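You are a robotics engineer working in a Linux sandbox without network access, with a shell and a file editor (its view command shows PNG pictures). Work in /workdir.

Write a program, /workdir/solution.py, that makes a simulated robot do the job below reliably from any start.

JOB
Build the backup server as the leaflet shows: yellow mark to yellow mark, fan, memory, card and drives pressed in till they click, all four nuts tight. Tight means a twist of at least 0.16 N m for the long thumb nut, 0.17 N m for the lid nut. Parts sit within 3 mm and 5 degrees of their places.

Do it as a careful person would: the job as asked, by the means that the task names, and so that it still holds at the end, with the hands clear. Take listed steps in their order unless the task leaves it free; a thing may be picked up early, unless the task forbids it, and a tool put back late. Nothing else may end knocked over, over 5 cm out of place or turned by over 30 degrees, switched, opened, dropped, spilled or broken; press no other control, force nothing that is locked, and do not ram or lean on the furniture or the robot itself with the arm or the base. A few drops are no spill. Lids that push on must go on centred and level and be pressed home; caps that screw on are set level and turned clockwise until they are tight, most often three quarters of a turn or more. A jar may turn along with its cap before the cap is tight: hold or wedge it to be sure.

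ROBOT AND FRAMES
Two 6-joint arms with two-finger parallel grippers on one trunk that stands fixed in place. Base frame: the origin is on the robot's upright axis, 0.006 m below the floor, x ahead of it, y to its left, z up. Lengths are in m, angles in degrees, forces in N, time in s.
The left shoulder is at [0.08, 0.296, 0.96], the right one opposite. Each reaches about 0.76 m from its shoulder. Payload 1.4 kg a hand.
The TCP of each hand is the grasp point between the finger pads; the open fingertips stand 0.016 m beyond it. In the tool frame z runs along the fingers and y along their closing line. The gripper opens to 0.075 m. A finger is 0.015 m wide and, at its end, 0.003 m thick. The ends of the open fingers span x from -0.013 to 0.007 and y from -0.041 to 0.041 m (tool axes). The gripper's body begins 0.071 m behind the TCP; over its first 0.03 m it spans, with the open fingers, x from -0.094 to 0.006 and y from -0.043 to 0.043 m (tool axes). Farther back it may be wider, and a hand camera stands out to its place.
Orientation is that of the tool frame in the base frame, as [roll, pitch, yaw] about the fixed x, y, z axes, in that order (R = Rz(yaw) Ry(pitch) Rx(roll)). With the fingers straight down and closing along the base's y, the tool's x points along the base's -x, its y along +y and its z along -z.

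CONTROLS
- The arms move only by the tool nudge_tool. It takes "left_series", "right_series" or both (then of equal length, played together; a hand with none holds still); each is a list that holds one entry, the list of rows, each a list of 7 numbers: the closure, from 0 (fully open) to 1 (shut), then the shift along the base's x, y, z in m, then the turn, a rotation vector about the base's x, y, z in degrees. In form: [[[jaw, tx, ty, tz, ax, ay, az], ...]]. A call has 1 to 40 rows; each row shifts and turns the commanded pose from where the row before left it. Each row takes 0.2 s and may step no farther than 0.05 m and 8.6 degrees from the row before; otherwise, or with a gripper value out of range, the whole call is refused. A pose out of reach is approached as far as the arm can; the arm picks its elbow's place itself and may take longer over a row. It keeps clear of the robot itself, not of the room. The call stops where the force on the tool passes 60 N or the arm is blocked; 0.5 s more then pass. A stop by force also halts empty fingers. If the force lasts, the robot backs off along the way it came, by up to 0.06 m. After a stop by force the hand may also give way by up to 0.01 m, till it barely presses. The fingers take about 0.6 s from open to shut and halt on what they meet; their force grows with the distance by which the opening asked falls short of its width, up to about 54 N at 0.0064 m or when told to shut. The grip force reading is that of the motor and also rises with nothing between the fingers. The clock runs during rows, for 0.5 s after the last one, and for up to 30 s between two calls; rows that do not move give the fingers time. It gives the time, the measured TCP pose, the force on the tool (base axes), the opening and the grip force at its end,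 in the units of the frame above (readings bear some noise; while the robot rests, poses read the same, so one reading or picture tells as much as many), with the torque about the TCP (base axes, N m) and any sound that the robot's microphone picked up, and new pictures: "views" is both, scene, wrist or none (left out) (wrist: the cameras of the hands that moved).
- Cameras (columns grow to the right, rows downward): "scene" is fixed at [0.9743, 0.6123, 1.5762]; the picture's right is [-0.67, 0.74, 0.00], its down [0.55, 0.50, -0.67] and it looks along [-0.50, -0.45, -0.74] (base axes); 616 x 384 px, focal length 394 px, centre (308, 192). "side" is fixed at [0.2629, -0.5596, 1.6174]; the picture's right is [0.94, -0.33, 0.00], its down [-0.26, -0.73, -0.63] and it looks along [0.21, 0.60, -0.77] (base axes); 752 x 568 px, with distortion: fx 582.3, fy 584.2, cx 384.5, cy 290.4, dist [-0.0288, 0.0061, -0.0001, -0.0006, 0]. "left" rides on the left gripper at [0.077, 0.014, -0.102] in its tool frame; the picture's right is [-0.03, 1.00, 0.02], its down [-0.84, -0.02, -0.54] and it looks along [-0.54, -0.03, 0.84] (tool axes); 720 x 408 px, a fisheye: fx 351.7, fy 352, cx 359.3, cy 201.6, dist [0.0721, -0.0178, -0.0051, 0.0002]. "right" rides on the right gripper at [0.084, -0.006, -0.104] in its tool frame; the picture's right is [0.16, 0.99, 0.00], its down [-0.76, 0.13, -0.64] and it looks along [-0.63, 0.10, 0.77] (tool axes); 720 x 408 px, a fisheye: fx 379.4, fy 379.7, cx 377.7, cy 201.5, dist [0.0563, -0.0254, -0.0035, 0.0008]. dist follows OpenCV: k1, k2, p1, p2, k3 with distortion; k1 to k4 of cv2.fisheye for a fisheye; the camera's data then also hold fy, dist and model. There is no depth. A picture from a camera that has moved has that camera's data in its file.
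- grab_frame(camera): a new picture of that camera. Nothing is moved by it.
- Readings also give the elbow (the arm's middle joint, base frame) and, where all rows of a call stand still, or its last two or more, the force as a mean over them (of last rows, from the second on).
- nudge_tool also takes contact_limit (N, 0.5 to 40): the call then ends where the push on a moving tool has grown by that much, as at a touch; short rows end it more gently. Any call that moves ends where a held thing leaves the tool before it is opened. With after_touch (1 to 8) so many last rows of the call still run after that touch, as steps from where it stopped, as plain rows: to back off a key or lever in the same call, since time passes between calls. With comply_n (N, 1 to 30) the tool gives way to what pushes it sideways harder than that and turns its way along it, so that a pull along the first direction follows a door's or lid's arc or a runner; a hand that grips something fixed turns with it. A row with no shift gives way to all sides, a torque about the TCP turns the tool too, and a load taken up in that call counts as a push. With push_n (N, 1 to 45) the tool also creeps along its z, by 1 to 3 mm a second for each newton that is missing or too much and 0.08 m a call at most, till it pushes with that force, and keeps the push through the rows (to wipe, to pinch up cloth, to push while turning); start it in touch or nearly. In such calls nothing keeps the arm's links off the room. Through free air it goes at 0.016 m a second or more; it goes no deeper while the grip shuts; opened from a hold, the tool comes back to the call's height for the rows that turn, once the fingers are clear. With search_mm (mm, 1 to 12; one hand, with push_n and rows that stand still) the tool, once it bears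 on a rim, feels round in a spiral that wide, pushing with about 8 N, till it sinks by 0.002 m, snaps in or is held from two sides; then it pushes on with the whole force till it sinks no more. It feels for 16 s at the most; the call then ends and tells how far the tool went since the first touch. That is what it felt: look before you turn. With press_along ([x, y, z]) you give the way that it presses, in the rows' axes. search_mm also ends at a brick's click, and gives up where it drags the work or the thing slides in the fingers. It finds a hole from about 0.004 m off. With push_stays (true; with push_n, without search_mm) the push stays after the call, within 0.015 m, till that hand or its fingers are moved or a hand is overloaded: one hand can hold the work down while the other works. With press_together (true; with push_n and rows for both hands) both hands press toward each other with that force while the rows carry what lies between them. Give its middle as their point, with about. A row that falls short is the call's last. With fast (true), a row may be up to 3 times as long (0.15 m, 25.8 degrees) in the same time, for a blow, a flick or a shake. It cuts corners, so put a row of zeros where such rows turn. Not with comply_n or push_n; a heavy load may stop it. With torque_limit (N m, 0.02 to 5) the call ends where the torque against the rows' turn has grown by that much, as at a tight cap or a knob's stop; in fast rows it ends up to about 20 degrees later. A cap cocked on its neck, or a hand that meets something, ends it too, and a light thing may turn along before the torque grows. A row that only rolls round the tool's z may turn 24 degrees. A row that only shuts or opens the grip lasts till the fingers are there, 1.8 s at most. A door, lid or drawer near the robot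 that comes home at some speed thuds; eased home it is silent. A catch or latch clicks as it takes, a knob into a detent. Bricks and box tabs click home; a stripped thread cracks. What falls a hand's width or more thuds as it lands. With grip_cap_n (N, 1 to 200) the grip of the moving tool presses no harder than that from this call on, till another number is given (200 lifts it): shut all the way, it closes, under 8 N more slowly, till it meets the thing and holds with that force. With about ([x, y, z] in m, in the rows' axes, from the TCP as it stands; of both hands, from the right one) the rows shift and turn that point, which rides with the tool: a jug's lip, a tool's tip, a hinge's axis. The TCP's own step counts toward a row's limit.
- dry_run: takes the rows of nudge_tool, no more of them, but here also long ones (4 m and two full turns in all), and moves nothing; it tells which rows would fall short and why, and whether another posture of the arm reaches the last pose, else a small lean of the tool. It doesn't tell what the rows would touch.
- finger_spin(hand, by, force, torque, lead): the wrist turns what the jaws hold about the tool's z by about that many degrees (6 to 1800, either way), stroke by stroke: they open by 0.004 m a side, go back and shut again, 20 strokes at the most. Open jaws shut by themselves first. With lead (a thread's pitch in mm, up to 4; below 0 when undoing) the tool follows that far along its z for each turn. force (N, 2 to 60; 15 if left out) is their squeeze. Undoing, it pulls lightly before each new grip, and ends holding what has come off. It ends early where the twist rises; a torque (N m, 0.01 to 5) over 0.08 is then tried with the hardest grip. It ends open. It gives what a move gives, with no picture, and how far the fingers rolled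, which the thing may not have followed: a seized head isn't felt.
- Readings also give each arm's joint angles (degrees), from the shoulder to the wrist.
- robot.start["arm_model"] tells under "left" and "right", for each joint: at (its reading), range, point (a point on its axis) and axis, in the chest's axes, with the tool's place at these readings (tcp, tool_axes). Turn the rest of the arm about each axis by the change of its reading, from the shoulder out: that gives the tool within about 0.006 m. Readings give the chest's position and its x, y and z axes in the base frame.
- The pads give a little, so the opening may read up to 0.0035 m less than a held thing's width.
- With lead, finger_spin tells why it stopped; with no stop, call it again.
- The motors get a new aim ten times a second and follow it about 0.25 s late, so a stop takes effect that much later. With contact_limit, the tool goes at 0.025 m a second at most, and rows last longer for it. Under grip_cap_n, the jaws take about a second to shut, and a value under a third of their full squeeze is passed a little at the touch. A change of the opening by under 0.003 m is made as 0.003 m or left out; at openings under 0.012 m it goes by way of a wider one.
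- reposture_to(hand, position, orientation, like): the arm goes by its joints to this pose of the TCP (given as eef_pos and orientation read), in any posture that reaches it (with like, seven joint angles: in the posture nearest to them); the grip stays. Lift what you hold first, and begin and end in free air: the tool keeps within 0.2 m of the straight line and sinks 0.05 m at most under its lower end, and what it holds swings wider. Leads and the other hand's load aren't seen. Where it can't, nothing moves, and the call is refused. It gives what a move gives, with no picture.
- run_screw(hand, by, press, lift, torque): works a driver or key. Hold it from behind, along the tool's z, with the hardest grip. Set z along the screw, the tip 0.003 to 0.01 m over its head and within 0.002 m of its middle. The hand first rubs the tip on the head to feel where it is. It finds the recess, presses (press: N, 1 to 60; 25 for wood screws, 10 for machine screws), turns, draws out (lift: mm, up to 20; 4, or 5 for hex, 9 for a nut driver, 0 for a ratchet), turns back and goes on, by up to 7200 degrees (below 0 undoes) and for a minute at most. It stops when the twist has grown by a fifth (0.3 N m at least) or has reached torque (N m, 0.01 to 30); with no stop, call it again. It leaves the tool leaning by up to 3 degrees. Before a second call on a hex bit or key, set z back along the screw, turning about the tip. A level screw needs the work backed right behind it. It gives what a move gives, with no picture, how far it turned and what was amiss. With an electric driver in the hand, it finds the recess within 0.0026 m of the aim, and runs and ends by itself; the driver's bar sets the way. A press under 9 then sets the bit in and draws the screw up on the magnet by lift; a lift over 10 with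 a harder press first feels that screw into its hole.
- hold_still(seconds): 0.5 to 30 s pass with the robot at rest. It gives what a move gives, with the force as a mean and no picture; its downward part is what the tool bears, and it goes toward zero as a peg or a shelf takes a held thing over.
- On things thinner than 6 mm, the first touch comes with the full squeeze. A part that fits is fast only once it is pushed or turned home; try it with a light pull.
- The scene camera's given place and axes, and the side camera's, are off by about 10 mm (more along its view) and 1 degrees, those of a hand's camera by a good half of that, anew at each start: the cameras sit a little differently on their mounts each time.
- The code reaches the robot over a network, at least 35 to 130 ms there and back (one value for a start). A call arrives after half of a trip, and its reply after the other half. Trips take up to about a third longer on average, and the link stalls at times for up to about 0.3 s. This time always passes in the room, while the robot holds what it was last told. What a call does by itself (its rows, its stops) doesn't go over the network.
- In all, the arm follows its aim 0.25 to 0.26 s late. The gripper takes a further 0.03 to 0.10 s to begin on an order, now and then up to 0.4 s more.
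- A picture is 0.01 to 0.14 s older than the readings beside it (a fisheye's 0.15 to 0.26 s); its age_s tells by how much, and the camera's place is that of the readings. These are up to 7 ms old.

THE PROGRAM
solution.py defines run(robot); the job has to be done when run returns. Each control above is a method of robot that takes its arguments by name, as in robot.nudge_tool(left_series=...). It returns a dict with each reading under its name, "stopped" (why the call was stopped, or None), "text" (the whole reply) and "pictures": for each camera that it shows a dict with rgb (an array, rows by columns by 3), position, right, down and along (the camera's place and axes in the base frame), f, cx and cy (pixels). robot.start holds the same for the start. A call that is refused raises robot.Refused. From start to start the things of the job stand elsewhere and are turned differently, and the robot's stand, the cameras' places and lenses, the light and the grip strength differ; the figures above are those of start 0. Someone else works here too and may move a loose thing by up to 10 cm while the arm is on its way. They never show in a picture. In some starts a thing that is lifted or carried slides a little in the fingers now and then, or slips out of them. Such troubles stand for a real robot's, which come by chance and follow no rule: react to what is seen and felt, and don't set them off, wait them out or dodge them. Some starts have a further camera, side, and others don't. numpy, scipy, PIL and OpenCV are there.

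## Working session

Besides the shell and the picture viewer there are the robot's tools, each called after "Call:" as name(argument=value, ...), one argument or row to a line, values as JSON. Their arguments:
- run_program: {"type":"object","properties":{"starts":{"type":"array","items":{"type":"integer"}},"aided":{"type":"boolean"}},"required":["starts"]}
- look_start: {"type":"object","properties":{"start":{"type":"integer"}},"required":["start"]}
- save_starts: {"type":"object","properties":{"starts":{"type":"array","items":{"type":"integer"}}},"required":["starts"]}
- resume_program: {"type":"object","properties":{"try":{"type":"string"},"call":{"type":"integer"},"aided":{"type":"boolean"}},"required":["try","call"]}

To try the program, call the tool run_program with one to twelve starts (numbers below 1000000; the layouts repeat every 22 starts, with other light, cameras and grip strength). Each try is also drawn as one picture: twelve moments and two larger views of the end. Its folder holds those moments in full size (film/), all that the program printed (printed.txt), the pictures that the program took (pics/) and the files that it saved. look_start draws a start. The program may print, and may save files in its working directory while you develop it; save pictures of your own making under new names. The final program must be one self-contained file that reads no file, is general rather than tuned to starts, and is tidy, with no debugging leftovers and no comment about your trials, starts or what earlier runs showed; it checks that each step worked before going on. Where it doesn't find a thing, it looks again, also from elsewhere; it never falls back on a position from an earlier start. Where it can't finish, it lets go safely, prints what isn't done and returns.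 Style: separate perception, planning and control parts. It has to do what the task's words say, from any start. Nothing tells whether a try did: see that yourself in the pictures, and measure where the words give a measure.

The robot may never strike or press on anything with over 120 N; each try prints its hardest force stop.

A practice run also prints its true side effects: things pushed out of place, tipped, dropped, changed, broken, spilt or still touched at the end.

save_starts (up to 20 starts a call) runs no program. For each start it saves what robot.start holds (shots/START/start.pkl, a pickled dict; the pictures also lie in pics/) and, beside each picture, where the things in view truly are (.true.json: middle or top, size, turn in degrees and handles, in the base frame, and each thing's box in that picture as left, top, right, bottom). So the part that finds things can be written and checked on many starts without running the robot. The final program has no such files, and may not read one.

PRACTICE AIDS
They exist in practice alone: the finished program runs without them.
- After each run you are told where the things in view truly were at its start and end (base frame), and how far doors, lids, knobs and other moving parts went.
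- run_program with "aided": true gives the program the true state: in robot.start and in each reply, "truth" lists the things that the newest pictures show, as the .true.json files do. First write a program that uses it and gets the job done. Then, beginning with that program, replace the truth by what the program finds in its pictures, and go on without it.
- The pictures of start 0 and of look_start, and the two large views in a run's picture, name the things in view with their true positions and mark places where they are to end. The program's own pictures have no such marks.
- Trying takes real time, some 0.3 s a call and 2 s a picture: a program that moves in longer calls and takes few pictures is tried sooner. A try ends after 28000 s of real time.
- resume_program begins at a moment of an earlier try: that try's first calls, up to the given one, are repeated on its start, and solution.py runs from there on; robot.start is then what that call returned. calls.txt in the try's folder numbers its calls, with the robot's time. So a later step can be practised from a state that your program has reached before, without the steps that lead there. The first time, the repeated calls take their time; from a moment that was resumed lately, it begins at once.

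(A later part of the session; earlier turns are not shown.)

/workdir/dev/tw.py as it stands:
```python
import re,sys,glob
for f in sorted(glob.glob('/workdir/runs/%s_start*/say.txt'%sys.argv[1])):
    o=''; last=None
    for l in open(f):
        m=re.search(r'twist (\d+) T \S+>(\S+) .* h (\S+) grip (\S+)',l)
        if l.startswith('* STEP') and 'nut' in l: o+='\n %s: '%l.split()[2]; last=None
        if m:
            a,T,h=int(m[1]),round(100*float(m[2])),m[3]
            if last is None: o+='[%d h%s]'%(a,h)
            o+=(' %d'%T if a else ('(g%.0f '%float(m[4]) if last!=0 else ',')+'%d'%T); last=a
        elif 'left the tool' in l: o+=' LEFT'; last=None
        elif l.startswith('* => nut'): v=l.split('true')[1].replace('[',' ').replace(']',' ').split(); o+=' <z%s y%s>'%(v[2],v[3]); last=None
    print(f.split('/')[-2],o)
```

Call:
run_program(
  starts=[112,114,117,118,125,128,129,131],
  aided=true,
)

```text
start 112: the program ran to its end; ended at 2855 s after 1896 calls; force stops 0; side effects: none; picture: runs/019_start112/film.png
truly, at the start (base frame, m): server frame middle [0.589, -0.066, 0.797], turned 138.0 degrees; processor middle [0.362, -0.146, 0.758], turned 169.0 degrees; heat sink middle [0.29, -0.097, 0.752], turned -136.0 degrees; server lid middle [0.748, 0.166, 0.763], turned 142.0 degrees; long thumb nut middle [0.334, -0.32, 0.756], turned 5.0 degrees; long thumb nut middle [0.359, -0.363, 0.756], turned -12.0 degrees; processor fan middle [0.533, -0.461, 0.746], turned -43.0 degrees; memory module middle [0.386, -0.232, 0.764], turned -128.0 degrees; memory module middle [0.419, -0.258, 0.764], turned -128.0 degrees; network card middle [0.452, -0.282, 0.776], turned 142.0 degrees; backup drive middle [0.487, -0.31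, 0.784], turned -38.0 degrees; backup drive middle [0.522, -0.337, 0.784], turned -38.0 degrees; lid nut middle [0.491, 0.145, 0.747], turned -94.0 degrees; lid nut middle [0.388, -0.01, 0.747], turned -91.0 degrees; server parts board middle [0.396, -0.286, 0.753], turned -128.0 degrees
truly, at the end (base frame, m): server frame middle [0.49, -0.054, 0.797], turned 142.0 degrees; processor middle [0.507, -0.067, 0.76], turned 142.0 degrees; heat sink middle [0.505, -0.066, 0.775], turned 142.0 degrees; server lid middle [0.489, -0.053, 0.856], turned 142.0 degrees; long thumb nut middle [0.543, -0.095, 0.789], turned 3.0 degrees; long thumb nut middle [0.47, -0.038, 0.788], turned 148.0 degrees; processor fan middle [0.505, -0.066, 0.792], turned -128.0 degrees; memory module middle [0.467, -0.117, 0.771], turned 142.0 degrees; memory module middle [0.546, -0.016, 0.771], turned 142.0 degrees; network card middle [0.576, -0.121, 0.782], turned 142.0 degrees; backup drive middle [0.43, -0.007, 0.788], turned -38.0 degrees; backup drive middle [0.405, 0.013, 0.788], turned -38.0 degrees; lid nut middle [0.647, -0.058, 0.854], turned -120.0 degrees; lid nut middle [0.332, -0.049, 0.852], turned 49.0 degrees; server parts board middle [0.392, -0.291, 0.753], turned -129.0 degrees
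Not done: lid nut.

start 114: the program ran to its end; ended at 2640 s after 1641 calls; force stops 0; side effects: sv frame hangs over the edge; picture: runs/019_start114/film.png
truly, at the start (base frame, m): server frame middle [0.557, 0.069, 0.803], turned -71.0 degrees; processor middle [0.445, -0.148, 0.766], turned 151.0 degrees; heat sink middle [0.489, -0.395, 0.76], turned 175.0 degrees; server lid middle [0.483, 0.402, 0.771], turned 34.0 degrees; long thumb nut middle [0.5, -0.33, 0.777], turned -113.0 degrees; long thumb nut middle [0.594, -0.317, 0.764], turned 1.0 degrees; processor fan middle [0.427, -0.279, 0.763], turned 129.0 degrees; memory module middle [0.502, -0.218, 0.772], turned -95.0 degrees; memory module middle [0.548, -0.195, 0.772], turned -94.0 degrees; network card middle [0.589, -0.196, 0.783], turned 176.0 degrees; backup drive middle [0.631, -0.2, 0.791], turned -4.0 degrees; backup drive middle [0.673, -0.203, 0.791], turned -4.0 degrees; lid nut middle [0.384, 0.123, 0.756], turned -165.0 degrees; lid nut middle [0.339, 0.068, 0.756], turned 5.0 degrees; server parts board middle [0.547, -0.23, 0.762], turned -94.0 degrees; lid board middle [0.498, 0.358, 0.752], turned -78.0 degrees
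truly, at the end (base frame, m): server frame middle [0.362, 0.036, 0.803], turned -100.0 degrees; processor middle [0.366, 0.056, 0.768], turned -100.0 degrees; heat sink middle [0.367, 0.055, 0.782], turned -100.0 degrees; server lid middle [0.362, 0.037, 0.859], turned 80.0 degrees; long thumb nut middle [0.358, 0.012, 0.795], turned -106.0 degrees; long thumb nut middle [0.374, 0.099, 0.795], turned -124.0 degrees; processor fan middle [0.367, 0.055, 0.799], turned 80.0 degrees; memory module middle [0.315, 0.066, 0.771], turned -111.0 degrees; memory module middle [0.425, 0.046, 0.778], turned -100.0 degrees; network card middle [0.38, 0.136, 0.79], turned -100.0 degrees; backup drive middle [0.35, -0.035, 0.795], turned -100.0 degrees; backup drive middle [0.345, -0.065, 0.795], turned 80.0 degrees; lid nut middle [0.551, 0.294, 0.764], turned -58.0 degrees; lid nut middle [0.442, -0.22, 0.764], turned 100.0 degrees; lid board middle [0.498, 0.358, 0.752], turned -78.0 degrees; door lever middle [0.071, 0.782, 1.028], turned to -0.0 degrees (shut 0.0, open 40.0)
truly, parts that move: door lever turns from 0 (shut) to 40 (open) degrees: -0 at the start, -0 to -0 on the way, -0 at the end
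Not done: memory module, lid nut, lid nut.

start 117: the program ran to its end; ended at 2656 s after 1407 calls; force stops 0; side effects: sv drive0 on the floor; sv top1 on the floor; picture: runs/019_start117/film.png
truly, at the start (base frame, m): server frame middle [0.571, -0.03, 0.795], turned -96.0 degrees; processor middle [0.372, -0.258, 0.756], turned 4.0 degrees; heat sink middle [0.349, -0.419, 0.758], turned -61.0 degrees; server lid middle [0.547, 0.249, 0.76], turned 161.0 degrees; long thumb nut middle [0.541, -0.417, 0.753], turned 103.0 degrees; long thumb nut middle [0.499, -0.418, 0.753], turned 149.0 degrees; processor fan middle [0.654, -0.47, 0.751], turned -108.0 degrees; memory module middle [0.443, -0.309, 0.762], turned -89.0 degrees; memory module middle [0.486, -0.308, 0.762], turned -89.0 degrees; network card middle [0.526, -0.307, 0.774], turned -179.0 degrees; backup drive middle [0.571, -0.307, 0.782], turned 1.0 degrees; backup drive middle [0.616, -0.306, 0.782], turned 1.0 degrees; lid nut middle [0.336, 0.304, 0.745], turned 49.0 degrees; lid nut middle [0.382, 0.01, 0.745], turned -136.0 degrees; server parts board middle [0.485, -0.345, 0.751], turned -89.0 degrees; lid board middle [0.513, 0.264, 0.74], turned -102.0 degrees
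truly, at the end (base frame, m): 
truly, parts that move: door lever turns from 0 (shut) to 40 (open) degrees: -0 at the start, -0 to -0 on the way, -0 at the end
Not done: backup drive, lid nut.

start 118: the program ran to its end; ended at 2250 s after 1326 calls; force stops 0; side effects: sv ram1 on the floor; picture: runs/019_start118/film.png
truly, at the start (base frame, m): server frame middle [0.573, 0.031, 0.788], turned 92.0 degrees; processor middle [0.413, -0.171, 0.75], turned -29.0 degrees; heat sink middle [0.36, -0.387, 0.749], turned -160.0 degrees; server lid middle [0.515, 0.296, 0.755], turned -178.0 degrees; long thumb nut middle [0.441, -0.352, 0.761], turned -92.0 degrees; long thumb nut middle [0.529, -0.323, 0.761], turned 12.0 degrees; processor fan middle [0.403, -0.258, 0.747], turned -73.0 degrees; memory module middle [0.475, -0.221, 0.756], turned -97.0 degrees; memory module middle [0.516, -0.226, 0.756], turned -97.0 degrees; network card middle [0.556, -0.23, 0.768], turned 173.0 degrees; backup drive middle [0.599, -0.236, 0.775], turned -7.0 degrees; backup drive middle [0.643, -0.242, 0.775], turned -7.0 degrees; lid nut middle [0.409, 0.101, 0.74], turned -36.0 degrees; lid nut middle [0.423, -0.061, 0.74], turned 116.0 degrees; lid board middle [0.497, 0.3, 0.735], turned -90.0 degrees; server parts board middle [0.51, -0.262, 0.745], turned -97.0 degrees
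truly, at the end (base frame, m): server frame middle [0.421, 0.031, 0.788], turned 93.0 degrees; processor middle [0.422, 0.009, 0.753], turned 93.0 degrees; heat sink middle [0.421, 0.011, 0.768], turned -88.0 degrees; server lid middle [0.42, 0.031, 0.846], turned 93.0 degrees; long thumb nut middle [0.419, 0.056, 0.779], turned -134.0 degrees; long thumb nut middle [0.424, -0.035, 0.783], turned -50.0 degrees; processor fan middle [0.421, 0.012, 0.785], turned 92.0 degrees; memory module middle [0.358, 0.007, 0.762], turned 93.0 degrees; memory module middle [0.149, -0.386, -0.006], turned -33.0 degrees; network card middle [0.426, -0.076, 0.774], turned 93.0 degrees; backup drive middle [0.417, 0.106, 0.78], turned -87.0 degrees; backup drive middle [0.416, 0.137, 0.78], turned -87.0 degrees; lid nut middle [0.518, -0.089, 0.842], turned 36.0 degrees; lid nut middle [0.323, 0.151, 0.842], turned 21.0 degrees; door lever middle [0.064, 0.745, 1.011], turned to -0.0 degrees (shut 0.0, open 40.0); lid board middle [0.497, 0.3, 0.735], turned -90.0 degrees
truly, parts that move: door lever turns from 0 (shut) to 40 (open) degrees: -0 at the start, -0 to -0 on the way, -0 at the end
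Not done: processor, memory module, memory module.

start 125: the program ran to its end; ended at 1919 s after 1182 calls; force stops 0; side effects: none; picture: runs/019_start125/film.png
truly, at the start (base frame, m): server frame middle [0.533, 0.004, 0.797], turned -84.0 degrees; processor middle [0.4, -0.238, 0.762], turned -153.0 degrees; heat sink middle [0.353, -0.378, 0.763], turned 172.0 degrees; server lid middle [0.494, 0.282, 0.768], turned -169.0 degrees; long thumb nut middle [0.462, -0.373, 0.772], turned -149.0 degrees; long thumb nut middle [0.542, -0.378, 0.772], turned -95.0 degrees; processor fan middle [0.52, -0.452, 0.756], turned -133.0 degrees; memory module middle [0.466, -0.28, 0.768], turned -86.0 degrees; memory module middle [0.504, -0.277, 0.768], turned -86.0 degrees; network card middle [0.542, -0.273, 0.779], turned -176.0 degrees; backup drive middle [0.583, -0.271, 0.786], turned 4.0 degrees; backup drive middle [0.639, -0.244, 0.786], turned 4.0 degrees; lid nut middle [0.342, 0.081, 0.753], turned 162.0 degrees; lid nut middle [0.318, 0.31, 0.762], turned -98.0 degrees; lid board middle [0.464, 0.271, 0.749], turned -82.0 degrees; server parts board middle [0.507, -0.31, 0.758], turned -86.0 degrees
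truly, at the end (base frame, m): server frame middle [0.388, -0.054, 0.797], turned -85.0 degrees; heat sink middle [0.386, -0.036, 0.778], turned -84.0 degrees; server lid middle [0.389, -0.055, 0.851], turned 95.0 degrees; long thumb nut middle [0.39, -0.077, 0.789], turned -144.0 degrees; long thumb nut middle [0.382, 0.007, 0.79], turned -126.0 degrees; processor fan middle [0.386, -0.036, 0.793], turned 6.0 degrees; memory module middle [0.443, -0.03, 0.774], turned -85.0 degrees; memory module middle [0.328, -0.04, 0.774], turned -85.0 degrees; network card middle [0.379, 0.044, 0.784], turned -85.0 degrees; backup drive middle [0.394, -0.122, 0.79], turned -84.0 degrees; backup drive middle [0.397, -0.151, 0.79], turned 96.0 degrees; lid nut middle [0.482, -0.16, 0.847], turned 159.0 degrees; lid nut middle [0.293, 0.052, 0.847], turned 150.0 degrees; lid board middle [0.464, 0.271, 0.749], turned -82.0 degrees; server parts board middle [0.506, -0.302, 0.758], turned -86.0 degrees; door lever middle [0.025, 0.712, 1.025], turned to -0.0 degrees (shut 0.0, open 40.0)
truly, parts that move: door lever turns from 0 (shut) to 40 (open) degrees: -0 at the start, -0 to -0 on the way, -0 at the end
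The server is built.

start 128: the program ran to its end; ended at 2858 s after 1765 calls; force stops 0; side effects: sv board was pushed out of place; picture: runs/019_start128/film.png
truly, at the start (base frame, m): server frame middle [0.539, 0.019, 0.79], turned -78.0 degrees; processor middle [0.42, -0.206, 0.755], turned -5.0 degrees; heat sink middle [0.401, -0.357, 0.757], turned 14.0 degrees; server lid middle [0.566, 0.339, 0.759], turned 176.0 degrees; long thumb nut middle [0.518, -0.37, 0.753], turned 44.0 degrees; long thumb nut middle [0.549, -0.387, 0.753], turned 120.0 degrees; processor fan middle [0.349, -0.159, 0.744], turned -144.0 degrees; memory module middle [0.474, -0.274, 0.761], turned -93.0 degrees; memory module middle [0.519, -0.254, 0.761], turned -95.0 degrees; network card middle [0.558, -0.257, 0.771], turned 175.0 degrees; backup drive middle [0.579, -0.28, 0.778], turned -14.0 degrees; backup drive middle [0.638, -0.265, 0.778], turned -5.0 degrees; lid nut middle [0.375, 0.116, 0.745], turned -53.0 degrees; lid nut middle [0.345, 0.058, 0.745], turned 138.0 degrees; server parts board middle [0.517, -0.288, 0.751], turned -95.0 degrees; lid board middle [0.531, 0.33, 0.741], turned -93.0 degrees
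truly, at the end (base frame, m): server frame middle [0.469, 0.088, 0.79], turned -167.0 degrees; processor middle [0.488, 0.092, 0.756], turned -167.0 degrees; heat sink middle [0.487, 0.092, 0.77], turned 13.0 degrees; server lid middle [0.566, 0.339, 0.759], turned 176.0 degrees; long thumb nut middle [0.446, 0.083, 0.782], turned -78.0 degrees; long thumb nut middle [0.529, 0.102, 0.783], turned -179.0 degrees; processor fan middle [0.487, 0.092, 0.786], turned 13.0 degrees; memory module middle [0.402, -0.237, 0.75], turned -96.0 degrees; memory module middle [0.5, 0.036, 0.766], turned -167.0 degrees; network card middle [0.428, -0.423, 0.776], turned 0.0 degrees; backup drive middle [0.493, -0.228, 0.77], turned -18.0 degrees; backup drive middle [0.541, -0.203, 0.778], turned 1.0 degrees; lid nut middle [0.405, 0.267, 0.753], turned 36.0 degrees; lid nut middle [0.402, 0.339, 0.753], turned -118.0 degrees; server parts board middle [0.423, -0.239, 0.751], turned -89.0 degrees; lid board middle [0.531, 0.33, 0.741], turned -93.0 degrees
truly, parts that move: door lever turns from 0 (shut) to 40 (open) degrees: -0 at the start, -0 to -0 on the way, -0 at the end
Not done: memory module, network card, backup drive, backup drive, server lid, lid nut, lid nut.

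start 129: the program ran to its end; ended at 2449 s after 1397 calls; force stops 1, the hardest at 70 N; side effects: none; picture: runs/019_start129/film.png
truly, at the start (base frame, m): server frame middle [0.609, -0.051, 0.793], turned 99.0 degrees; processor middle [0.462, -0.245, 0.754], turned -169.0 degrees; heat sink middle [0.414, -0.395, 0.757], turned 43.0 degrees; server lid middle [0.522, 0.265, 0.76], turned 101.0 degrees; long thumb nut middle [0.534, -0.425, 0.752], turned -12.0 degrees; long thumb nut middle [0.565, -0.432, 0.766], turned 101.0 degrees; processor fan middle [0.518, -0.518, 0.743], turned 160.0 degrees; memory module middle [0.522, -0.306, 0.761], turned -99.0 degrees; memory module middle [0.563, -0.312, 0.761], turned -99.0 degrees; network card middle [0.603, -0.318, 0.772], turned 171.0 degrees; backup drive middle [0.646, -0.326, 0.78], turned -9.0 degrees; backup drive middle [0.689, -0.333, 0.78], turned -9.0 degrees; lid nut middle [0.419, -0.014, 0.744], turned 153.0 degrees; lid nut middle [0.409, 0.075, 0.744], turned -168.0 degrees; lid board middle [0.563, 0.229, 0.74], turned -71.0 degrees; server parts board middle [0.556, -0.348, 0.75], turned -99.0 degrees
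truly, at the end (base frame, m): server frame middle [0.468, -0.062, 0.793], turned 88.0 degrees; processor middle [0.468, -0.083, 0.756], turned 88.0 degrees; heat sink middle [0.467, -0.081, 0.771], turned 88.0 degrees; server lid middle [0.468, -0.061, 0.851], turned 88.0 degrees; long thumb nut middle [0.466, -0.128, 0.785], turned 73.0 degrees; long thumb nut middle [0.469, -0.036, 0.784], turned -37.0 degrees; processor fan middle [0.467, -0.081, 0.788], turned 178.0 degrees; memory module middle [0.405, -0.08, 0.767], turned 88.0 degrees; memory module middle [0.53, -0.085, 0.767], turned 88.0 degrees; network card middle [0.465, -0.169, 0.779], turned 88.0 degrees; backup drive middle [0.471, 0.013, 0.784], turned -92.0 degrees; backup drive middle [0.472, 0.045, 0.784], turned 88.0 degrees; lid nut middle [0.555, -0.19, 0.847], turned 113.0 degrees; lid nut middle [0.382, 0.067, 0.847], turned 102.0 degrees; server parts board middle [0.539, -0.342, 0.75], turned -99.0 degrees; lid board middle [0.563, 0.229, 0.74], turned -71.0 degrees
truly, parts that move: door lever turns from 0 (shut) to 40 (open) degrees: -0 at the start, -0 to -0 on the way, -0 at the end
The server is built.

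start 131: the program ran to its end; ended at 2694 s after 1486 calls; force stops 0; side effects: none; picture: runs/019_start131/film.png
truly, at the start (base frame, m): server frame middle [0.55, 0.069, 0.797], turned -93.0 degrees; processor middle [0.389, -0.124, 0.758], turned 177.0 degrees; heat sink middle [0.354, 0.027, 0.752], turned -98.0 degrees; server lid middle [0.559, 0.341, 0.762], turned 174.0 degrees; long thumb nut middle [0.483, -0.297, 0.756], turned 48.0 degrees; long thumb nut middle [0.534, -0.293, 0.756], turned 39.0 degrees; processor fan middle [0.51, -0.398, 0.747], turned -76.0 degrees; memory module middle [0.456, -0.176, 0.764], turned -93.0 degrees; memory module middle [0.494, -0.198, 0.764], turned 76.0 degrees; network card middle [0.538, -0.18, 0.776], turned 177.0 degrees; backup drive middle [0.583, -0.183, 0.784], turned -3.0 degrees; backup drive middle [0.627, -0.186, 0.784], turned -3.0 degrees; lid nut middle [0.517, 0.49, 0.748], turned -114.0 degrees; lid nut middle [0.397, 0.126, 0.748], turned -102.0 degrees; lid board middle [0.534, 0.344, 0.743], turned -96.0 degrees; server parts board middle [0.494, -0.215, 0.753], turned -93.0 degrees
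truly, at the end (base frame, m): server frame middle [0.429, 0.063, 0.797], turned -92.0 degrees; processor middle [0.431, 0.084, 0.76], turned -92.0 degrees; heat sink middle [0.43, 0.084, 0.775], turned -93.0 degrees; server lid middle [0.43, 0.062, 0.856], turned 88.0 degrees; long thumb nut middle [0.429, 0.037, 0.788], turned 46.0 degrees; long thumb nut middle [0.432, 0.13, 0.789], turned -8.0 degrees; processor fan middle [0.43, 0.084, 0.792], turned -2.0 degrees; memory module middle [0.494, 0.081, 0.771], turned -92.0 degrees; memory module middle [0.367, 0.086, 0.771], turned -92.0 degrees; network card middle [0.434, 0.171, 0.783], turned -92.0 degrees; backup drive middle [0.427, -0.013, 0.788], turned -92.0 degrees; backup drive middle [0.426, -0.045, 0.788], turned -92.0 degrees; lid nut middle [0.507, -0.049, 0.854], turned -123.0 degrees; lid nut middle [0.47, -0.081, 0.756], turned -162.0 degrees; lid board middle [0.534, 0.344, 0.743], turned -96.0 degrees; server parts board middle [0.473, -0.202, 0.753], turned -92.0 degrees
truly, parts that move: door lever turns from 0 (shut) to 40 (open) degrees: -0 at the start, -0 to -0 on the way, -0 at the end
Not done: memory module, lid nut, lid nut.
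```

```bash
cd /workdir/dev; cat ac.out | cut -c1-200 | head -30; for s in 112 114 117; do echo "=== $s"; grep -E '^(\* (STEP|slid|survey)|!!)' ../runs/019_start$s/say.txt | cut -c1-110 | sed 's/Setback: //' | tr '\n' ';' ; echo; done; python tw.py 019 | cut -c1-420
```

```text
a06 cpu 8+24; a07 cpu 11+18; a09 cpu 9+17; a10 cpu 9+25; a11 cpu 10+35; a12 cpu 9+25
   lid nut 344mm 1° | 0.00:5/87 0.00:9/157 0.47:3/64 0.51:2/92 0.61:5/2  | g 0.46:5/87 0.46:9/157 0.45:4/68
a14 cpu 10+29
   heat sink 999mm 0° | 0.20:204/53 0.05:200/83 0.29:204/7 0.15:200/23 0.2 | g 0.42:204/53 0.38:200/83 0.37:204/7
a15 cpu 11+20; a16 cpu 11+16; a17 cpu 10+23
   long thumb nut 2mm 85° | 0.93:1/85 0.96:2/85 | g 0.53:5/97 0.52:4/140 0.50:7/40
   long thumb nut 5mm 145° | 0.90:4/145 0.93:5/145 | g 0.52:4/140 0.50:7/40 0.47:14/27
   processor fan 18mm 6° | 0.61:17/25 0.59:15/7 0.36:14/29 0.47:25/20 0.37:39 | g 0.31:19/33 0.29:19/9 0.28:14/29
a18 cpu 9+29
   long thumb nut 3mm 11° | 0.47:7/172 0.77:4/11 0.49:14/172 0.35:14/98 0.58:9 | g 0.66:4/167 0.64:4/13 0.63:10/159
a19 cpu 9+31; a20 cpu 9+30
   long thumb nut 4mm 139° | 0.62:4/139 0.36:7/23 0.65:6/140 0.35:19/97 0.29:11 | g 0.67:7/142 0.58:7/23 0.54:13/170
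a21 cpu 10+22
   lid nut 13mm 1° | 0.77:2/0 0.52:5/89 0.58:3/89 0.70:1/88 0.94:15/1 0 | g 0.53:1/0 0.51:1/180 0.47:4/90

server frame    14 d 0.0 a 0.0/0.0 fit 0.83/0.79 col 0.00/0.00 n 2.0
parts board     14 d 1.8 a 0.3/0.8 fit 0.84/0.75 col 0.00/0.00 n 2.4
lid board       14 d 7.4 a 0.4/1.1 fit 0.95/0.81 col 0.00/0.00 n 2.1
processor       14 d 1.9 a 1.2/1.9 fit 0.99/0.97 col 0.37/0.30 n 2.1
heat sink       13 d 2.8 a 1.2/2.5 fit 0.89/0.84 col 0.43/0.35 n 7.3
long thumb nut  24 d 3.1 a 1.3/5.3 fit 0.93/0.65 col 0.63/0.51 n 4.7
processor fan   13 d 3.5 a 1.3/3.1 fit 0.82/0.74 col 0.46/0.31 n 9.9
memory module   28 d 1.7 a 2.4/7.4 fit 0.91/0.81 col 0.28/0.18 n 8.2
network card    14 d 2.1 a 1.3/2.2 fit 0.78/0.63 col 0.28/0.23 n 28.4
backup drive    28 d 2.0 a 0.8/2.3 fit 0.85/0.68 col 0.33/0.18 n 11.8
server lid      14 d 1.8 a 0.4/0.9 fit 0.99/0.97 col 0.00/0.00 n 2.0
lid nut         26 d 2.3 a 0.8/1.5 fit 0.90/0.78 col 0.61/0.46 n 4.3
=== 112
* survey #16 scale 1.059;* slid #97 frame [  0.57  -0.08 136.76] [  0.48  -0.07 142.76] off [3. 1. 0.];* STEP 0 processor;* STEP 1 heat sink;* STEP 2 long thumb nut;!! #343 the long thumb nut does not go into its seat.;* STEP 3 long thumb nut;* STEP 4 processor fan;!! #796 the processor fan does not go into its seat.;* slid #959 frame [  0.52  -0.05 131.48] [  0.48  -0.06 143.48] off [ 2.  0. -0.];* STEP 5 memory module;* STEP 6 memory module;* STEP 7 network card;* STEP 8 backup drive;* STEP 9 backup drive;* STEP 5 memory module;* STEP 6 memory module;* STEP 7 network card;* STEP 10 server lid;!! #1326 the server frame has to be found anew.;* survey #1346 scale 1.062;* STEP 11 lid nut;* STEP 12 lid nut;!! #1594 the lid nut does not go into its seat.;!! #1856 the fingers have missed the lid nut.;* survey #1876 scale 1.063;!! #1884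 the fingers have missed the lid nut.;!! #1893 the fingers have missed the lid nut.;!! #1896 Not done: lid nut.;
=== 114
* survey #16 scale 1.002;* slid #103 frame [  0.55   0.06 -72.  ] [  0.41   0.04 -90.  ] off [ 0. -0.  2.];* STEP 0 processor;* STEP 1 heat sink;* STEP 2 long thumb nut;* STEP 3 long thumb nut;!! #605 the long thumb nut does not go into its seat.;* STEP 4 processor fan;!! #899 the processor fan does not go into its seat.;* slid #995 board [  0.54  -0.24 -92.48] [  0.5   -0.25 -92.48] off [-7.  5.  0.];* STEP 5 memory module;!! #997 the memory module is no longer where it was.;* survey #1017 scale 1.001 modul:(10, 81, 98);* STEP 6 memory module;!! #1155 the memory module has not stayed in its seat.;!! #1282 the memory module has not stayed in its seat.;* survey #1304 scale 1.000;!! #1304 no memory module was within reach.;* survey #1322 scale 1.000;!! #1322 no memory module was within reach.;* STEP 7 network card;* slid #1405 board [  0.52  -0.24 -90.06] [  0.54  -0.24 -92.48] off [-6.  2.  1.];* slid #1423 board [  0.54  -0.24 -91.68] [  0.43  -0.26 -91.68] off [-6.  6. -0.];* STEP 8 backup drive;* STEP 9 backup drive;* STEP 5 memory module;* STEP 7 network card;* slid #1525 board [  0.42  -0.25 -91.94] [  0.54  -0.24 -92.48] off [-1.  5.  0.];* STEP 10 server lid;!! #1543 the server frame has to be found anew.;* survey #1563 scale 1.001 modul:None;!! #1566 the server frame has to be found anew.;* survey #1596 scale 1.001;!! #1641 Not done: memory module, lid nut, lid nut.;
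=== 117
* survey #16 scale 1.059 board:(15, 0, 0) sink:None;* survey #34 scale 1.058 board:(15, 0, 0);* slid #86 frame [  0.56  -0.04 -96.6 ] [  0.41  -0.07 -90.6 ] off [8. 1. 0.];* STEP 0 processor;* STEP 1 heat sink;* STEP 2 long thumb nut;* STEP 3 long thumb nut;* STEP 4 processor fan;* STEP 5 memory module;* STEP 6 memory module;* STEP 7 network card;!! #830 the parts board is no longer where it was.;* survey #850 scale 1.057 board:(32, 0, 4) board:(13, 0, 0) card:(366, 3, 2) drive:(143, 89, 4) drive:(115, 1,;* slid #868 board [  0.43  -0.33 -84.4 ] [  0.39  -0.43 -66.4 ] off [-7.  6.  2.];* STEP 8 backup drive;!! #870 the backup drive is no longer where it was.;* survey #890 scale 1.057 board:(109, 0, 4) board:(14, 0, 0) card:(366, 3, 2) drive:(211, 90, 4) drive:(174, 7;!! #890 no backup drive was within reach.;* survey #908 scale 1.057 board:(109, 0, 4) board:(13, 0, 0) card:(366, 3, 2) drive:(175, 78, 4) drive:(212, 9;!! #908 no backup drive was within reach.;* survey #926 scale 1.057 board:(109, 0, 4) board:(13, 0, 0) card:(366, 3, 2) drive:(179, 79, 4) drive:None nu;!! #943 the fingers do not get round the backup drive.;* STEP 9 backup drive;* survey #963 scale 1.057 board:(109, 0, 4) board:(13, 0, 0) card:(366, 3, 2) drive:(175, 81, 4) drive:(210, 9;* slid #981 board [  0.39  -0.43 -64.84] [  0.46  -0.47 -64.84] off [1. 4. 0.];!! #981 no backup drive was within reach.;* survey #999 scale 1.057 board:(114, 0, 4) board:(14, 0, 0) card:(366, 3, 2) drive:(207, 81, 4) drive:None nu;* STEP 5 memory module;* STEP 6 memory module;* STEP 7 network card;* slid #1073 board [  0.46  -0.46 -64.74] [  0.47  -0.35 -90.19] off [-8.  5. -1.];* STEP 10 server lid;* STEP 11 lid nut;* survey #1144 scale 1.057 card:(366, 4, 2) drive:(197, 0, 4) drive:None lid:(332, 0, 0) nut:None;!!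 #1154 stopped in row 1 (left hand): the held thing left the tool.;* survey #1175 scale 1.057 board:(16, 0, 0) card:(366, 4, 2) drive:(197, 0, 4) drive:None lid:(332, 0, 0) nut:;* survey #1220 scale 1.057 board:(15, 0, 0) card:(366, 4, 2) drive:(197, 0, 4) drive:None lid:(332, 0, 0) nut:;* STEP 12 lid nut;* survey #1333 scale 1.057 board:(15, 0, 0) card:(366, 4, 2) drive:(197, 0, 4) drive:None lid:(332, 0, 0) nut:;!! #1333 no lid nut was within reach.;* survey #1351 scale 1.057 board:(15, 0, 0) card:(366, 4, 2) drive:(197, 0, 4) drive:None lid:(332, 0, 0) nut:;!! #1351 no lid nut was within reach.;* survey #1369 scale 1.057 board:(15, 0, 0) card:(366, 4, 2) drive:(197, 0, 4) drive:None lid:(332, 0, 0) nut:;* survey #1387 scale 1.057 board:(14, 0, 0) card:(366, 4, 2) drive:(197, 0, 4) drive:None lid:(332, 0, 0) nut:;!! #1387 no lid nut was within reach.;* survey #1405 scale 1.057 board:(15, 0, 0) card:(366, 4, 2) drive:(197, 0, 4) drive:None lid:(332, 0, 0) nut:;!! #1405 no lid nut was within reach.;!! #1407 Not done: backup drive, lid nut.;
019_start112 
 2:  <z4.7 y75.>[195 h4.3] 5 10 1 7 5 6 5 8 6 10 23(g60 28,25,29,27,46 <z-0. y4.>
 3:  <z4.7 y21.>[135 h4.4] 11 8 11 14 10 11 9 7 10 14 3 21(g60 14,14,16,20,18,20,14,23,21,14,26,25,27,31,33,20,23,29,25,29,24,36,22,19,33,31,34,42 <z0.9 y-140.>
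 11:  <z2.1 y49.>[0 h1.3](g60 3,6,-1,3 4 6 9 9 9 35(g61 33,44 <z-0.7 y-93.>
 12:  <z2.1 y-179.>[0 h1.9](g60 10,4,3,9,9,16,10,2,5,11,11,12,13,12,10,11,9,8,5,10,9,12,7,18,4,11,5,10,9,10,9,6,9
019_start114 
 2:  <z6.5 y-168.>[210 h4.5] 6 3 11 6 10 6 7 6 8 7 7 18(g58 24,20,27,22,25,25,30,34,23,25,28,27,36,50 <z0.5 y-9.>
 3:  <z6.5 y-86.>[210 h4.8] 8 1 2 10 5 7 5 6 6 15 25(g58 12,17,20,24,24,29,33,35,22,37,24,30,34,33,37,40 <z0.5 y-24.>
019_start117 
 2:  <z3.7 y-27.>[0 h2.9](g51 3,4,10,6 5 5 7 11 8 11 7 13 8 17(g52 15,13,23,22,32,24,32,26,10,15,13,17,20,25,28,16,24,24,28,29,20,26,29,33,26,27,31,33,34,19,26,41,22,34,27,26,39,26,26,36,23,22,20,30,33,33,23,36,19,18,21,29,35,34,17,33 <z-0.1 y98.>
 3:  <z3.7 y-90.>[210 h3.3] 8 8 10 7 9 9 12 17(g51 21,17,19,20,22,24,25,25,18,19,20,25,29,35,36,30,10,30,34,26,32,30,35,26,22,27,34,32,27,25,27,33,23,22,27,29,37,28,23,32,14,13,21,24,30,30,29,24,17,18,10,14 <z0.9 y78.>
 11:  LEFT LEFT <z-83.8 y-93.>[0 h1.8](g51 9,10,4,9 8 9 8 11 8 9 27(g51 21,37,36 <z-83.8 y-93.>
 12: 
019_start118 
 2:  <z6.5 y-31.>[210 h5.3] 10 8 10 11 10 8 7 8 14 4 8 11 16 19(g51 19,19,17,17,25,24,34,32,24,25,31,30,29,22,25,36,20,19,24,25,35,40 <z-0.2 y130.>
 3:  <z6.5 y117.>[210 h4.7] 7 3 12 8 5 7 14 19(g50 11,16,28,22,36,27,26,27,14,12,18,14,24,29,17,34,15,12,22,19,33,36,28,33,13,12,15,11,28,16,24,19,27,27,39,42 <z3.6 y-144.>
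 11:  <z2.3 y72.>[0 h1.9](g51 8,6,10,4 10 5 12 5 8 28(g50 34,39 <z-0.6 y-73.>
 12:  <z2.3 y86.>[0 h1.5](g52 6,8,13,13 9 13 7 9 5 10 7 11 23(g51 29,32,45 <z-0.6 y-57.>
019_start125 
 2:  <z6.4 y96.>[195 h4.2] 12 11 10 8 10 8 11 7 9 8 6 5 17(g50 24,17,25,21,40,23,27,28,16,24,19,20,30,37,32,24,22,19,20,21,23,24,34,25,26,30,24,21,19,23,29,24,27,42,37 <z0.1 y-61.>
 3:  <z6.4 y-170.>[210 h4.5] 8 7 6 10 9 8 0 9 8 17(g50 10,15,17,20,23,21,23,25,10,14,15,8,10,20,16,15,22,20,30,26,15,20,19,24,29,26,28,34,25,13,21,28,21,31,32,21,17,25,20,17,21,20,23,29,20,22,23,28,19,18,23,33 <z1.1 y-54.>
 11:  <z4.1 y-71.>[195 h3.0] 9 11 8 8 9 10 23(g50 15,16,17,19,36,40 <z-0.1 y-116.>
 12:  <z4.1 y-78.>[0 h2.2](g50 11,4,2,7 4 6 7 4 9 6 26(g50 23,17,16,27,38,32,48 <z-0.1 y-125.>
019_start128 
 2:  <z5.3 y19.>[195 h3.9] 6 7 5 7 6 8 6 5 9 8 6 31(g53 22,21,27,26,26,28,25,20,26,26,27,32,27,33,33,32,26,34,32,45 <z0.1 y87.>
 3:  <z5.3 y-18.>[165 h4.3] 5 4 8 5 7 2 7 11 9 6 18(g53 11,11,15,18,15,23,29,27,24,20,25,31,24,29,27,34,28,13,20,28,35,34,38,40 <z1.1 y-13.>
019_start129 
 2:  <z4.6 y56.>[195 h4.1] 11 11 4 7 6 10 6 8 10 20(g55 21,18,35,30,37,50 <z-0.2 y-125.>
 3:  <z4.6 y-170.>[210 h3.7] 2 8 6 6 3 6 28(g55 30,19,22,25,32,27,35,34,14,28,26,30,34,41 <z0.8 y-13.> LEFT LEFT LEFT LEFT
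 11:  <z3.1 y110.>[0 h1.3](g55 9,12,6,8 7 9 8 10 7 10 22(g55 52,43 <z-0.7 y14.>
 12:  <z3.1 y132.>[0 h1.4](g55 6,6,6,5 8 6 7 7 10 6 8 11 7 17(g56 17,20,12,21,36,35,83 <z-0.7 y25.>
019_start131 
 2:  <z5.6 y-56.>[195 h4.8] 8 9 8 7 10 7 10 7 10 8 9 5 21(g52 16,14,21,27,27,26,28,39,22,21,25,39,34 <z-0.1 y137.>
 3:  <z5.6 y-65.>[210 h5.0] 10 8 9 11 6 5 7 10 11 15 19(g53 18,21,16,19,23,26,30,25,25,24,26,27,29,26,35,28,18,31,27,28,32,34,40 <z0.9 y84.>
 11: 
```

```bash
cd /workdir/dev; cat > dg.sh <<'EOF'
r=$1; shift
for s in "$@"; do echo "=== $s"; grep -E '^(\* (STEP|slid|survey)|!!)' ../runs/${r}_start$s/say.txt | sed -E 's/Setback: //; s/^\* STEP ([0-9]+).*/S\1/; s/ scale [0-9.]+//; s/^\* //; s/ off .*//; s/\[ +/[/g; s/  +/ /g; s/ the / /g' | cut -c1-75 | tr '\n' ';' ; echo; done
EOF
sh dg.sh 019 118 125 128 129 131; cat sq.sh; cat sy.sh
```

```text
=== 118
survey #16;slid #99 frame [0.58 0.03 92.33] [0.43 0.03 92.33];S0;!! #177 processor has not stayed in its seat.;!! #190 fingers have missed processor.;survey #212;!! #227 fingers have missed processor.;!! #245 fingers have missed processor.;S1;S2;S3;S4;S5;S6;!! #712 memory module has been moved.;!! #720 memory module has been moved.;survey #741 modul:(44, 56, 8);!! #760 fingers do not get round memory module.;!! #770 memory module has been moved.;S7;slid #847 board [0.52 -0.27 -97.09] [0.44 -0.28 -97.09];S8;S9;S5;!! #947 memory module is not home yet.;!! #975 memory module is not home yet.;survey #997 proce:None modul:None;!! #1022 memory module is not home yet.;!! #1049 memory module is not home yet.;S7;slid #1074 board [0.44 -0.27 -96.2 ] [0.52 -0.27 -97.09];S10;S11;S12;!! #1326 Not done: processor, memory module, memory module.;
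=== 125
survey #16;slid #67 frame [0.53 0.02 -82.35] [0.38 -0.04 -82.35];S0;S1;S2;S3;S4;!! #531 processor fan is no longer where it was.;survey #552;S5;S6;S7;slid #818 board [0.51 -0.3 -84.16] [0.42 -0.3 -84.16];S8;S9;S5;S6;S7;slid #927 board [0.42 -0.3 -85.16] [0.51 -0.3 -84.16];S10;S11;S12;!! #1182 The server is built.;
=== 128
survey #16;slid #127 frame [0.53 0.03 -76.78] [0.41 -0.02 -88.78];S0;S1;S2;!! #251 long thumb nut is no longer where it was.;survey #271;!! #386 server frame has to be found anew.;survey #406 modul:(3, 7, 98);!! #428 server frame has to be found anew.;survey #448 modul:(3, 6, 98);S3;S4;S5;S6;!! #717 memory module has been moved.;!! #735 fingers have missed memory module.;survey #755 modul:(5, 4, 98);!! #772 fingers have missed memory module.;!! #776 memory module is no longer where it was.;S7;!! #1027 network card does not go into its seat.;!! #1226 network card does not go into its seat.;survey #1247 board:(110, 0, 0) modul:None drive:(92, 0, 0) drive:(116, 0, 0;!! #1448 network card does not go into its seat.;!! #1660 network card does not go into its seat.;!! #1679 parts board is no longer where it was.;survey #1699 board:(111, 0, 0) card:None;!! #1699 no hand gets a hold on parts board.;!! #1699 no hand gets a hold on parts board.;survey #1717 board:(110, 0, 0) card:None;!! #1717 no hand gets a hold on parts board.;slid #1743 frame [0.43 -0.02 -177.98] [0.46 0.1 -165.98];!! #1743 no hand gets a hold on parts board.;survey #1763 board:(113, 0, 0) card:None;!! #1763 no hand gets a hold on parts board.;!! #1765 Not done: memory module, network card, backup drive, backup drive,;
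=== 129
survey #16;slid #98 frame [0.61 -0.05 99.03] [0.47 -0.06 87.03];S0;S1;S2;S3;S4;slid #476 board [0.55 -0.35 -99.64] [0.5 -0.37 -99.64];S5;S6;!! #553 memory module has been moved.;!! #769 memory module does not go into its seat.;survey #790;S7;slid #936 board [0.52 -0.36 -97.07] [0.55 -0.35 -99.64];slid #954 board [0.54 -0.35 -99.98] [0.44 -0.38 -87.98];S8;S9;S5;S6;S7;!! #1068 stopped in row 24 (right hand): held thing left tool.;survey #1088;slid #1108 board [0.46 -0.37 -90.32] [0.55 -0.35 -99.64];S10;!! #1122 stopped in row 7 (left hand): held thing left tool.;survey #1145;S11;S12;!! #1397 The server is built.;
=== 131
survey #16 board:(16, 0, 0);slid #101 frame [0.55 0.07 -92.74] [0.43 0.06 -92.74];S0;S1;S2;!! #227 fingers have missed long thumb nut.;!! #347 long thumb nut does not go into its seat.;survey #379 board:(15, 0, 0) nut:(4, 90, 105);!! #394 fingers do not get round long thumb nut.;S3;S4;S5;!! #782 fingers do not get round memory module.;!! #786 memory module is no longer where it was.;survey #806 board:(18, 0, 0);!! #821 fingers do not get round memory module.;S6;!! #885 fingers have missed memory module.;!! #890 memory module is no longer where it was.;survey #912 board:(17, 0, 0);S7;slid #1131 board [0.5 -0.2 -91.71] [0.41 -0.22 -91.71];S8;S9;S5;!! #1218 left arm cannot reach that far.;!! #1220 left arm cannot reach that far.;survey #1239 board:(17, 0, 0);!! #1240 left arm cannot reach that far.;!! #1240 left arm cannot reach that far.;S6;S7;slid #1261 board [0.44 -0.21 -90.35] [0.5 -0.2 -91.71];S10;S11;!! #1304 lid nut has been moved.;!! #1353 lid nut has not stayed in its seat.;survey #1371 board:(19, 0, 0) nut:(3, 1, 57);!! #1424 lid nut has not stayed in its seat.;survey #1442 board:(19, 0, 0) nut:(1, 0, 180);!! #1483 lid nut has not stayed in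 its seat.;!! #1486 Not done: memory module, lid nut, lid nut.;
# sq.sh RUN START from to : looks just before/after strokes, presses and events
sh sy.sh $1 $2 $3 $4 220 | grep -v -e ' look ' -e checkpoint -e '^ miss' -e '^ width' | awk '/^ was/{ if(after){print; after=0} else held=$0; next} {if(held!=""&&$0~/strokes/)print held; held=""; print; after=($0~/strokes|pressed/)}' | sed 's/ was \[[^]]* \([^ ]*\)\] est/ z\1 est/'
# sy.sh RUN START FROMCALL TOCALL : say.txt between calls
awk -v a=$3 -v b=$4 '{ if (match($0,/#[0-9]+/)) n=substr($0,RSTART+1,RLENGTH-1)+0; if (n>=a && n<=b) print }' /workdir/runs/$1_start$2/say.txt | sed 's/  */ /g; s/\[ /[/g; s/ \]/]/g; s/Setback: //' | cut -c1-${5:-170}
```

```bash
cd /workdir/dev; sh sq.sh 019 114 470 610 | cut -c1-170 | head -50; grep -A11 '^#5[0-2]' ../runs/019_start114/rub.txt | head -40
```

```text
 z17.2 est [-1.9 10.3 17.2 2. 0.8 0.2] true [-1.7 9. 18.4 -6. 2.]
 strokes 1 z 12.5
 z12.5 est [0.3 10.8 13.6 1.7 -0.7 -0.] true [-0.8 11. 14.4 -6. 1.]
 z18. est [-0.7 7.8 18.1 5.1 2. 2.9] true [-0.2 6.6 19.4 -4. 5.]
 strokes 7 z 13.6 12.7 13.0 10.1 13.9 13.6 8.4
 z8.4 est [1.6 -3. 11.5 -2. -0.5 8.4] true [2. -1.6 12.4 2. 2.]
 strokes 2 z 12.3 14.6
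 z14.6 est [-0.1 11.6 14.8 15.5 3.3 5.] true [1. 6.3 15.4 -1. 16.]
 z19.5 est [-0.2 5.2 19.5 12. 4.2 8.3] true [2.6 1.5 20.4 1. 12.]
 strokes 4 z 17.5 17.4 17.5 13.3
 z13.3 est [1.7 -3.6 14.4 6.7 1.8 13.5] true [2.3 -5.8 15.4 5. 7.]
 strokes 2 z 16.6 19.9
 z19.9 est [-0.9 8.5 20.5 23. 6.2 10.5] true [2.1 1.2 20.4 4. 24.]
!! #605 the long thumb nut does not go into its seat.
#500 
 [[ 0.5]
 [ 8.2]
 [12.5]
 [ 1.7]
 [-0.4]
 [-0.6]
 [ 0. ]
 [ 0. ]
 [-0. ]
 [-0. ]
 [ 2.4]]
```

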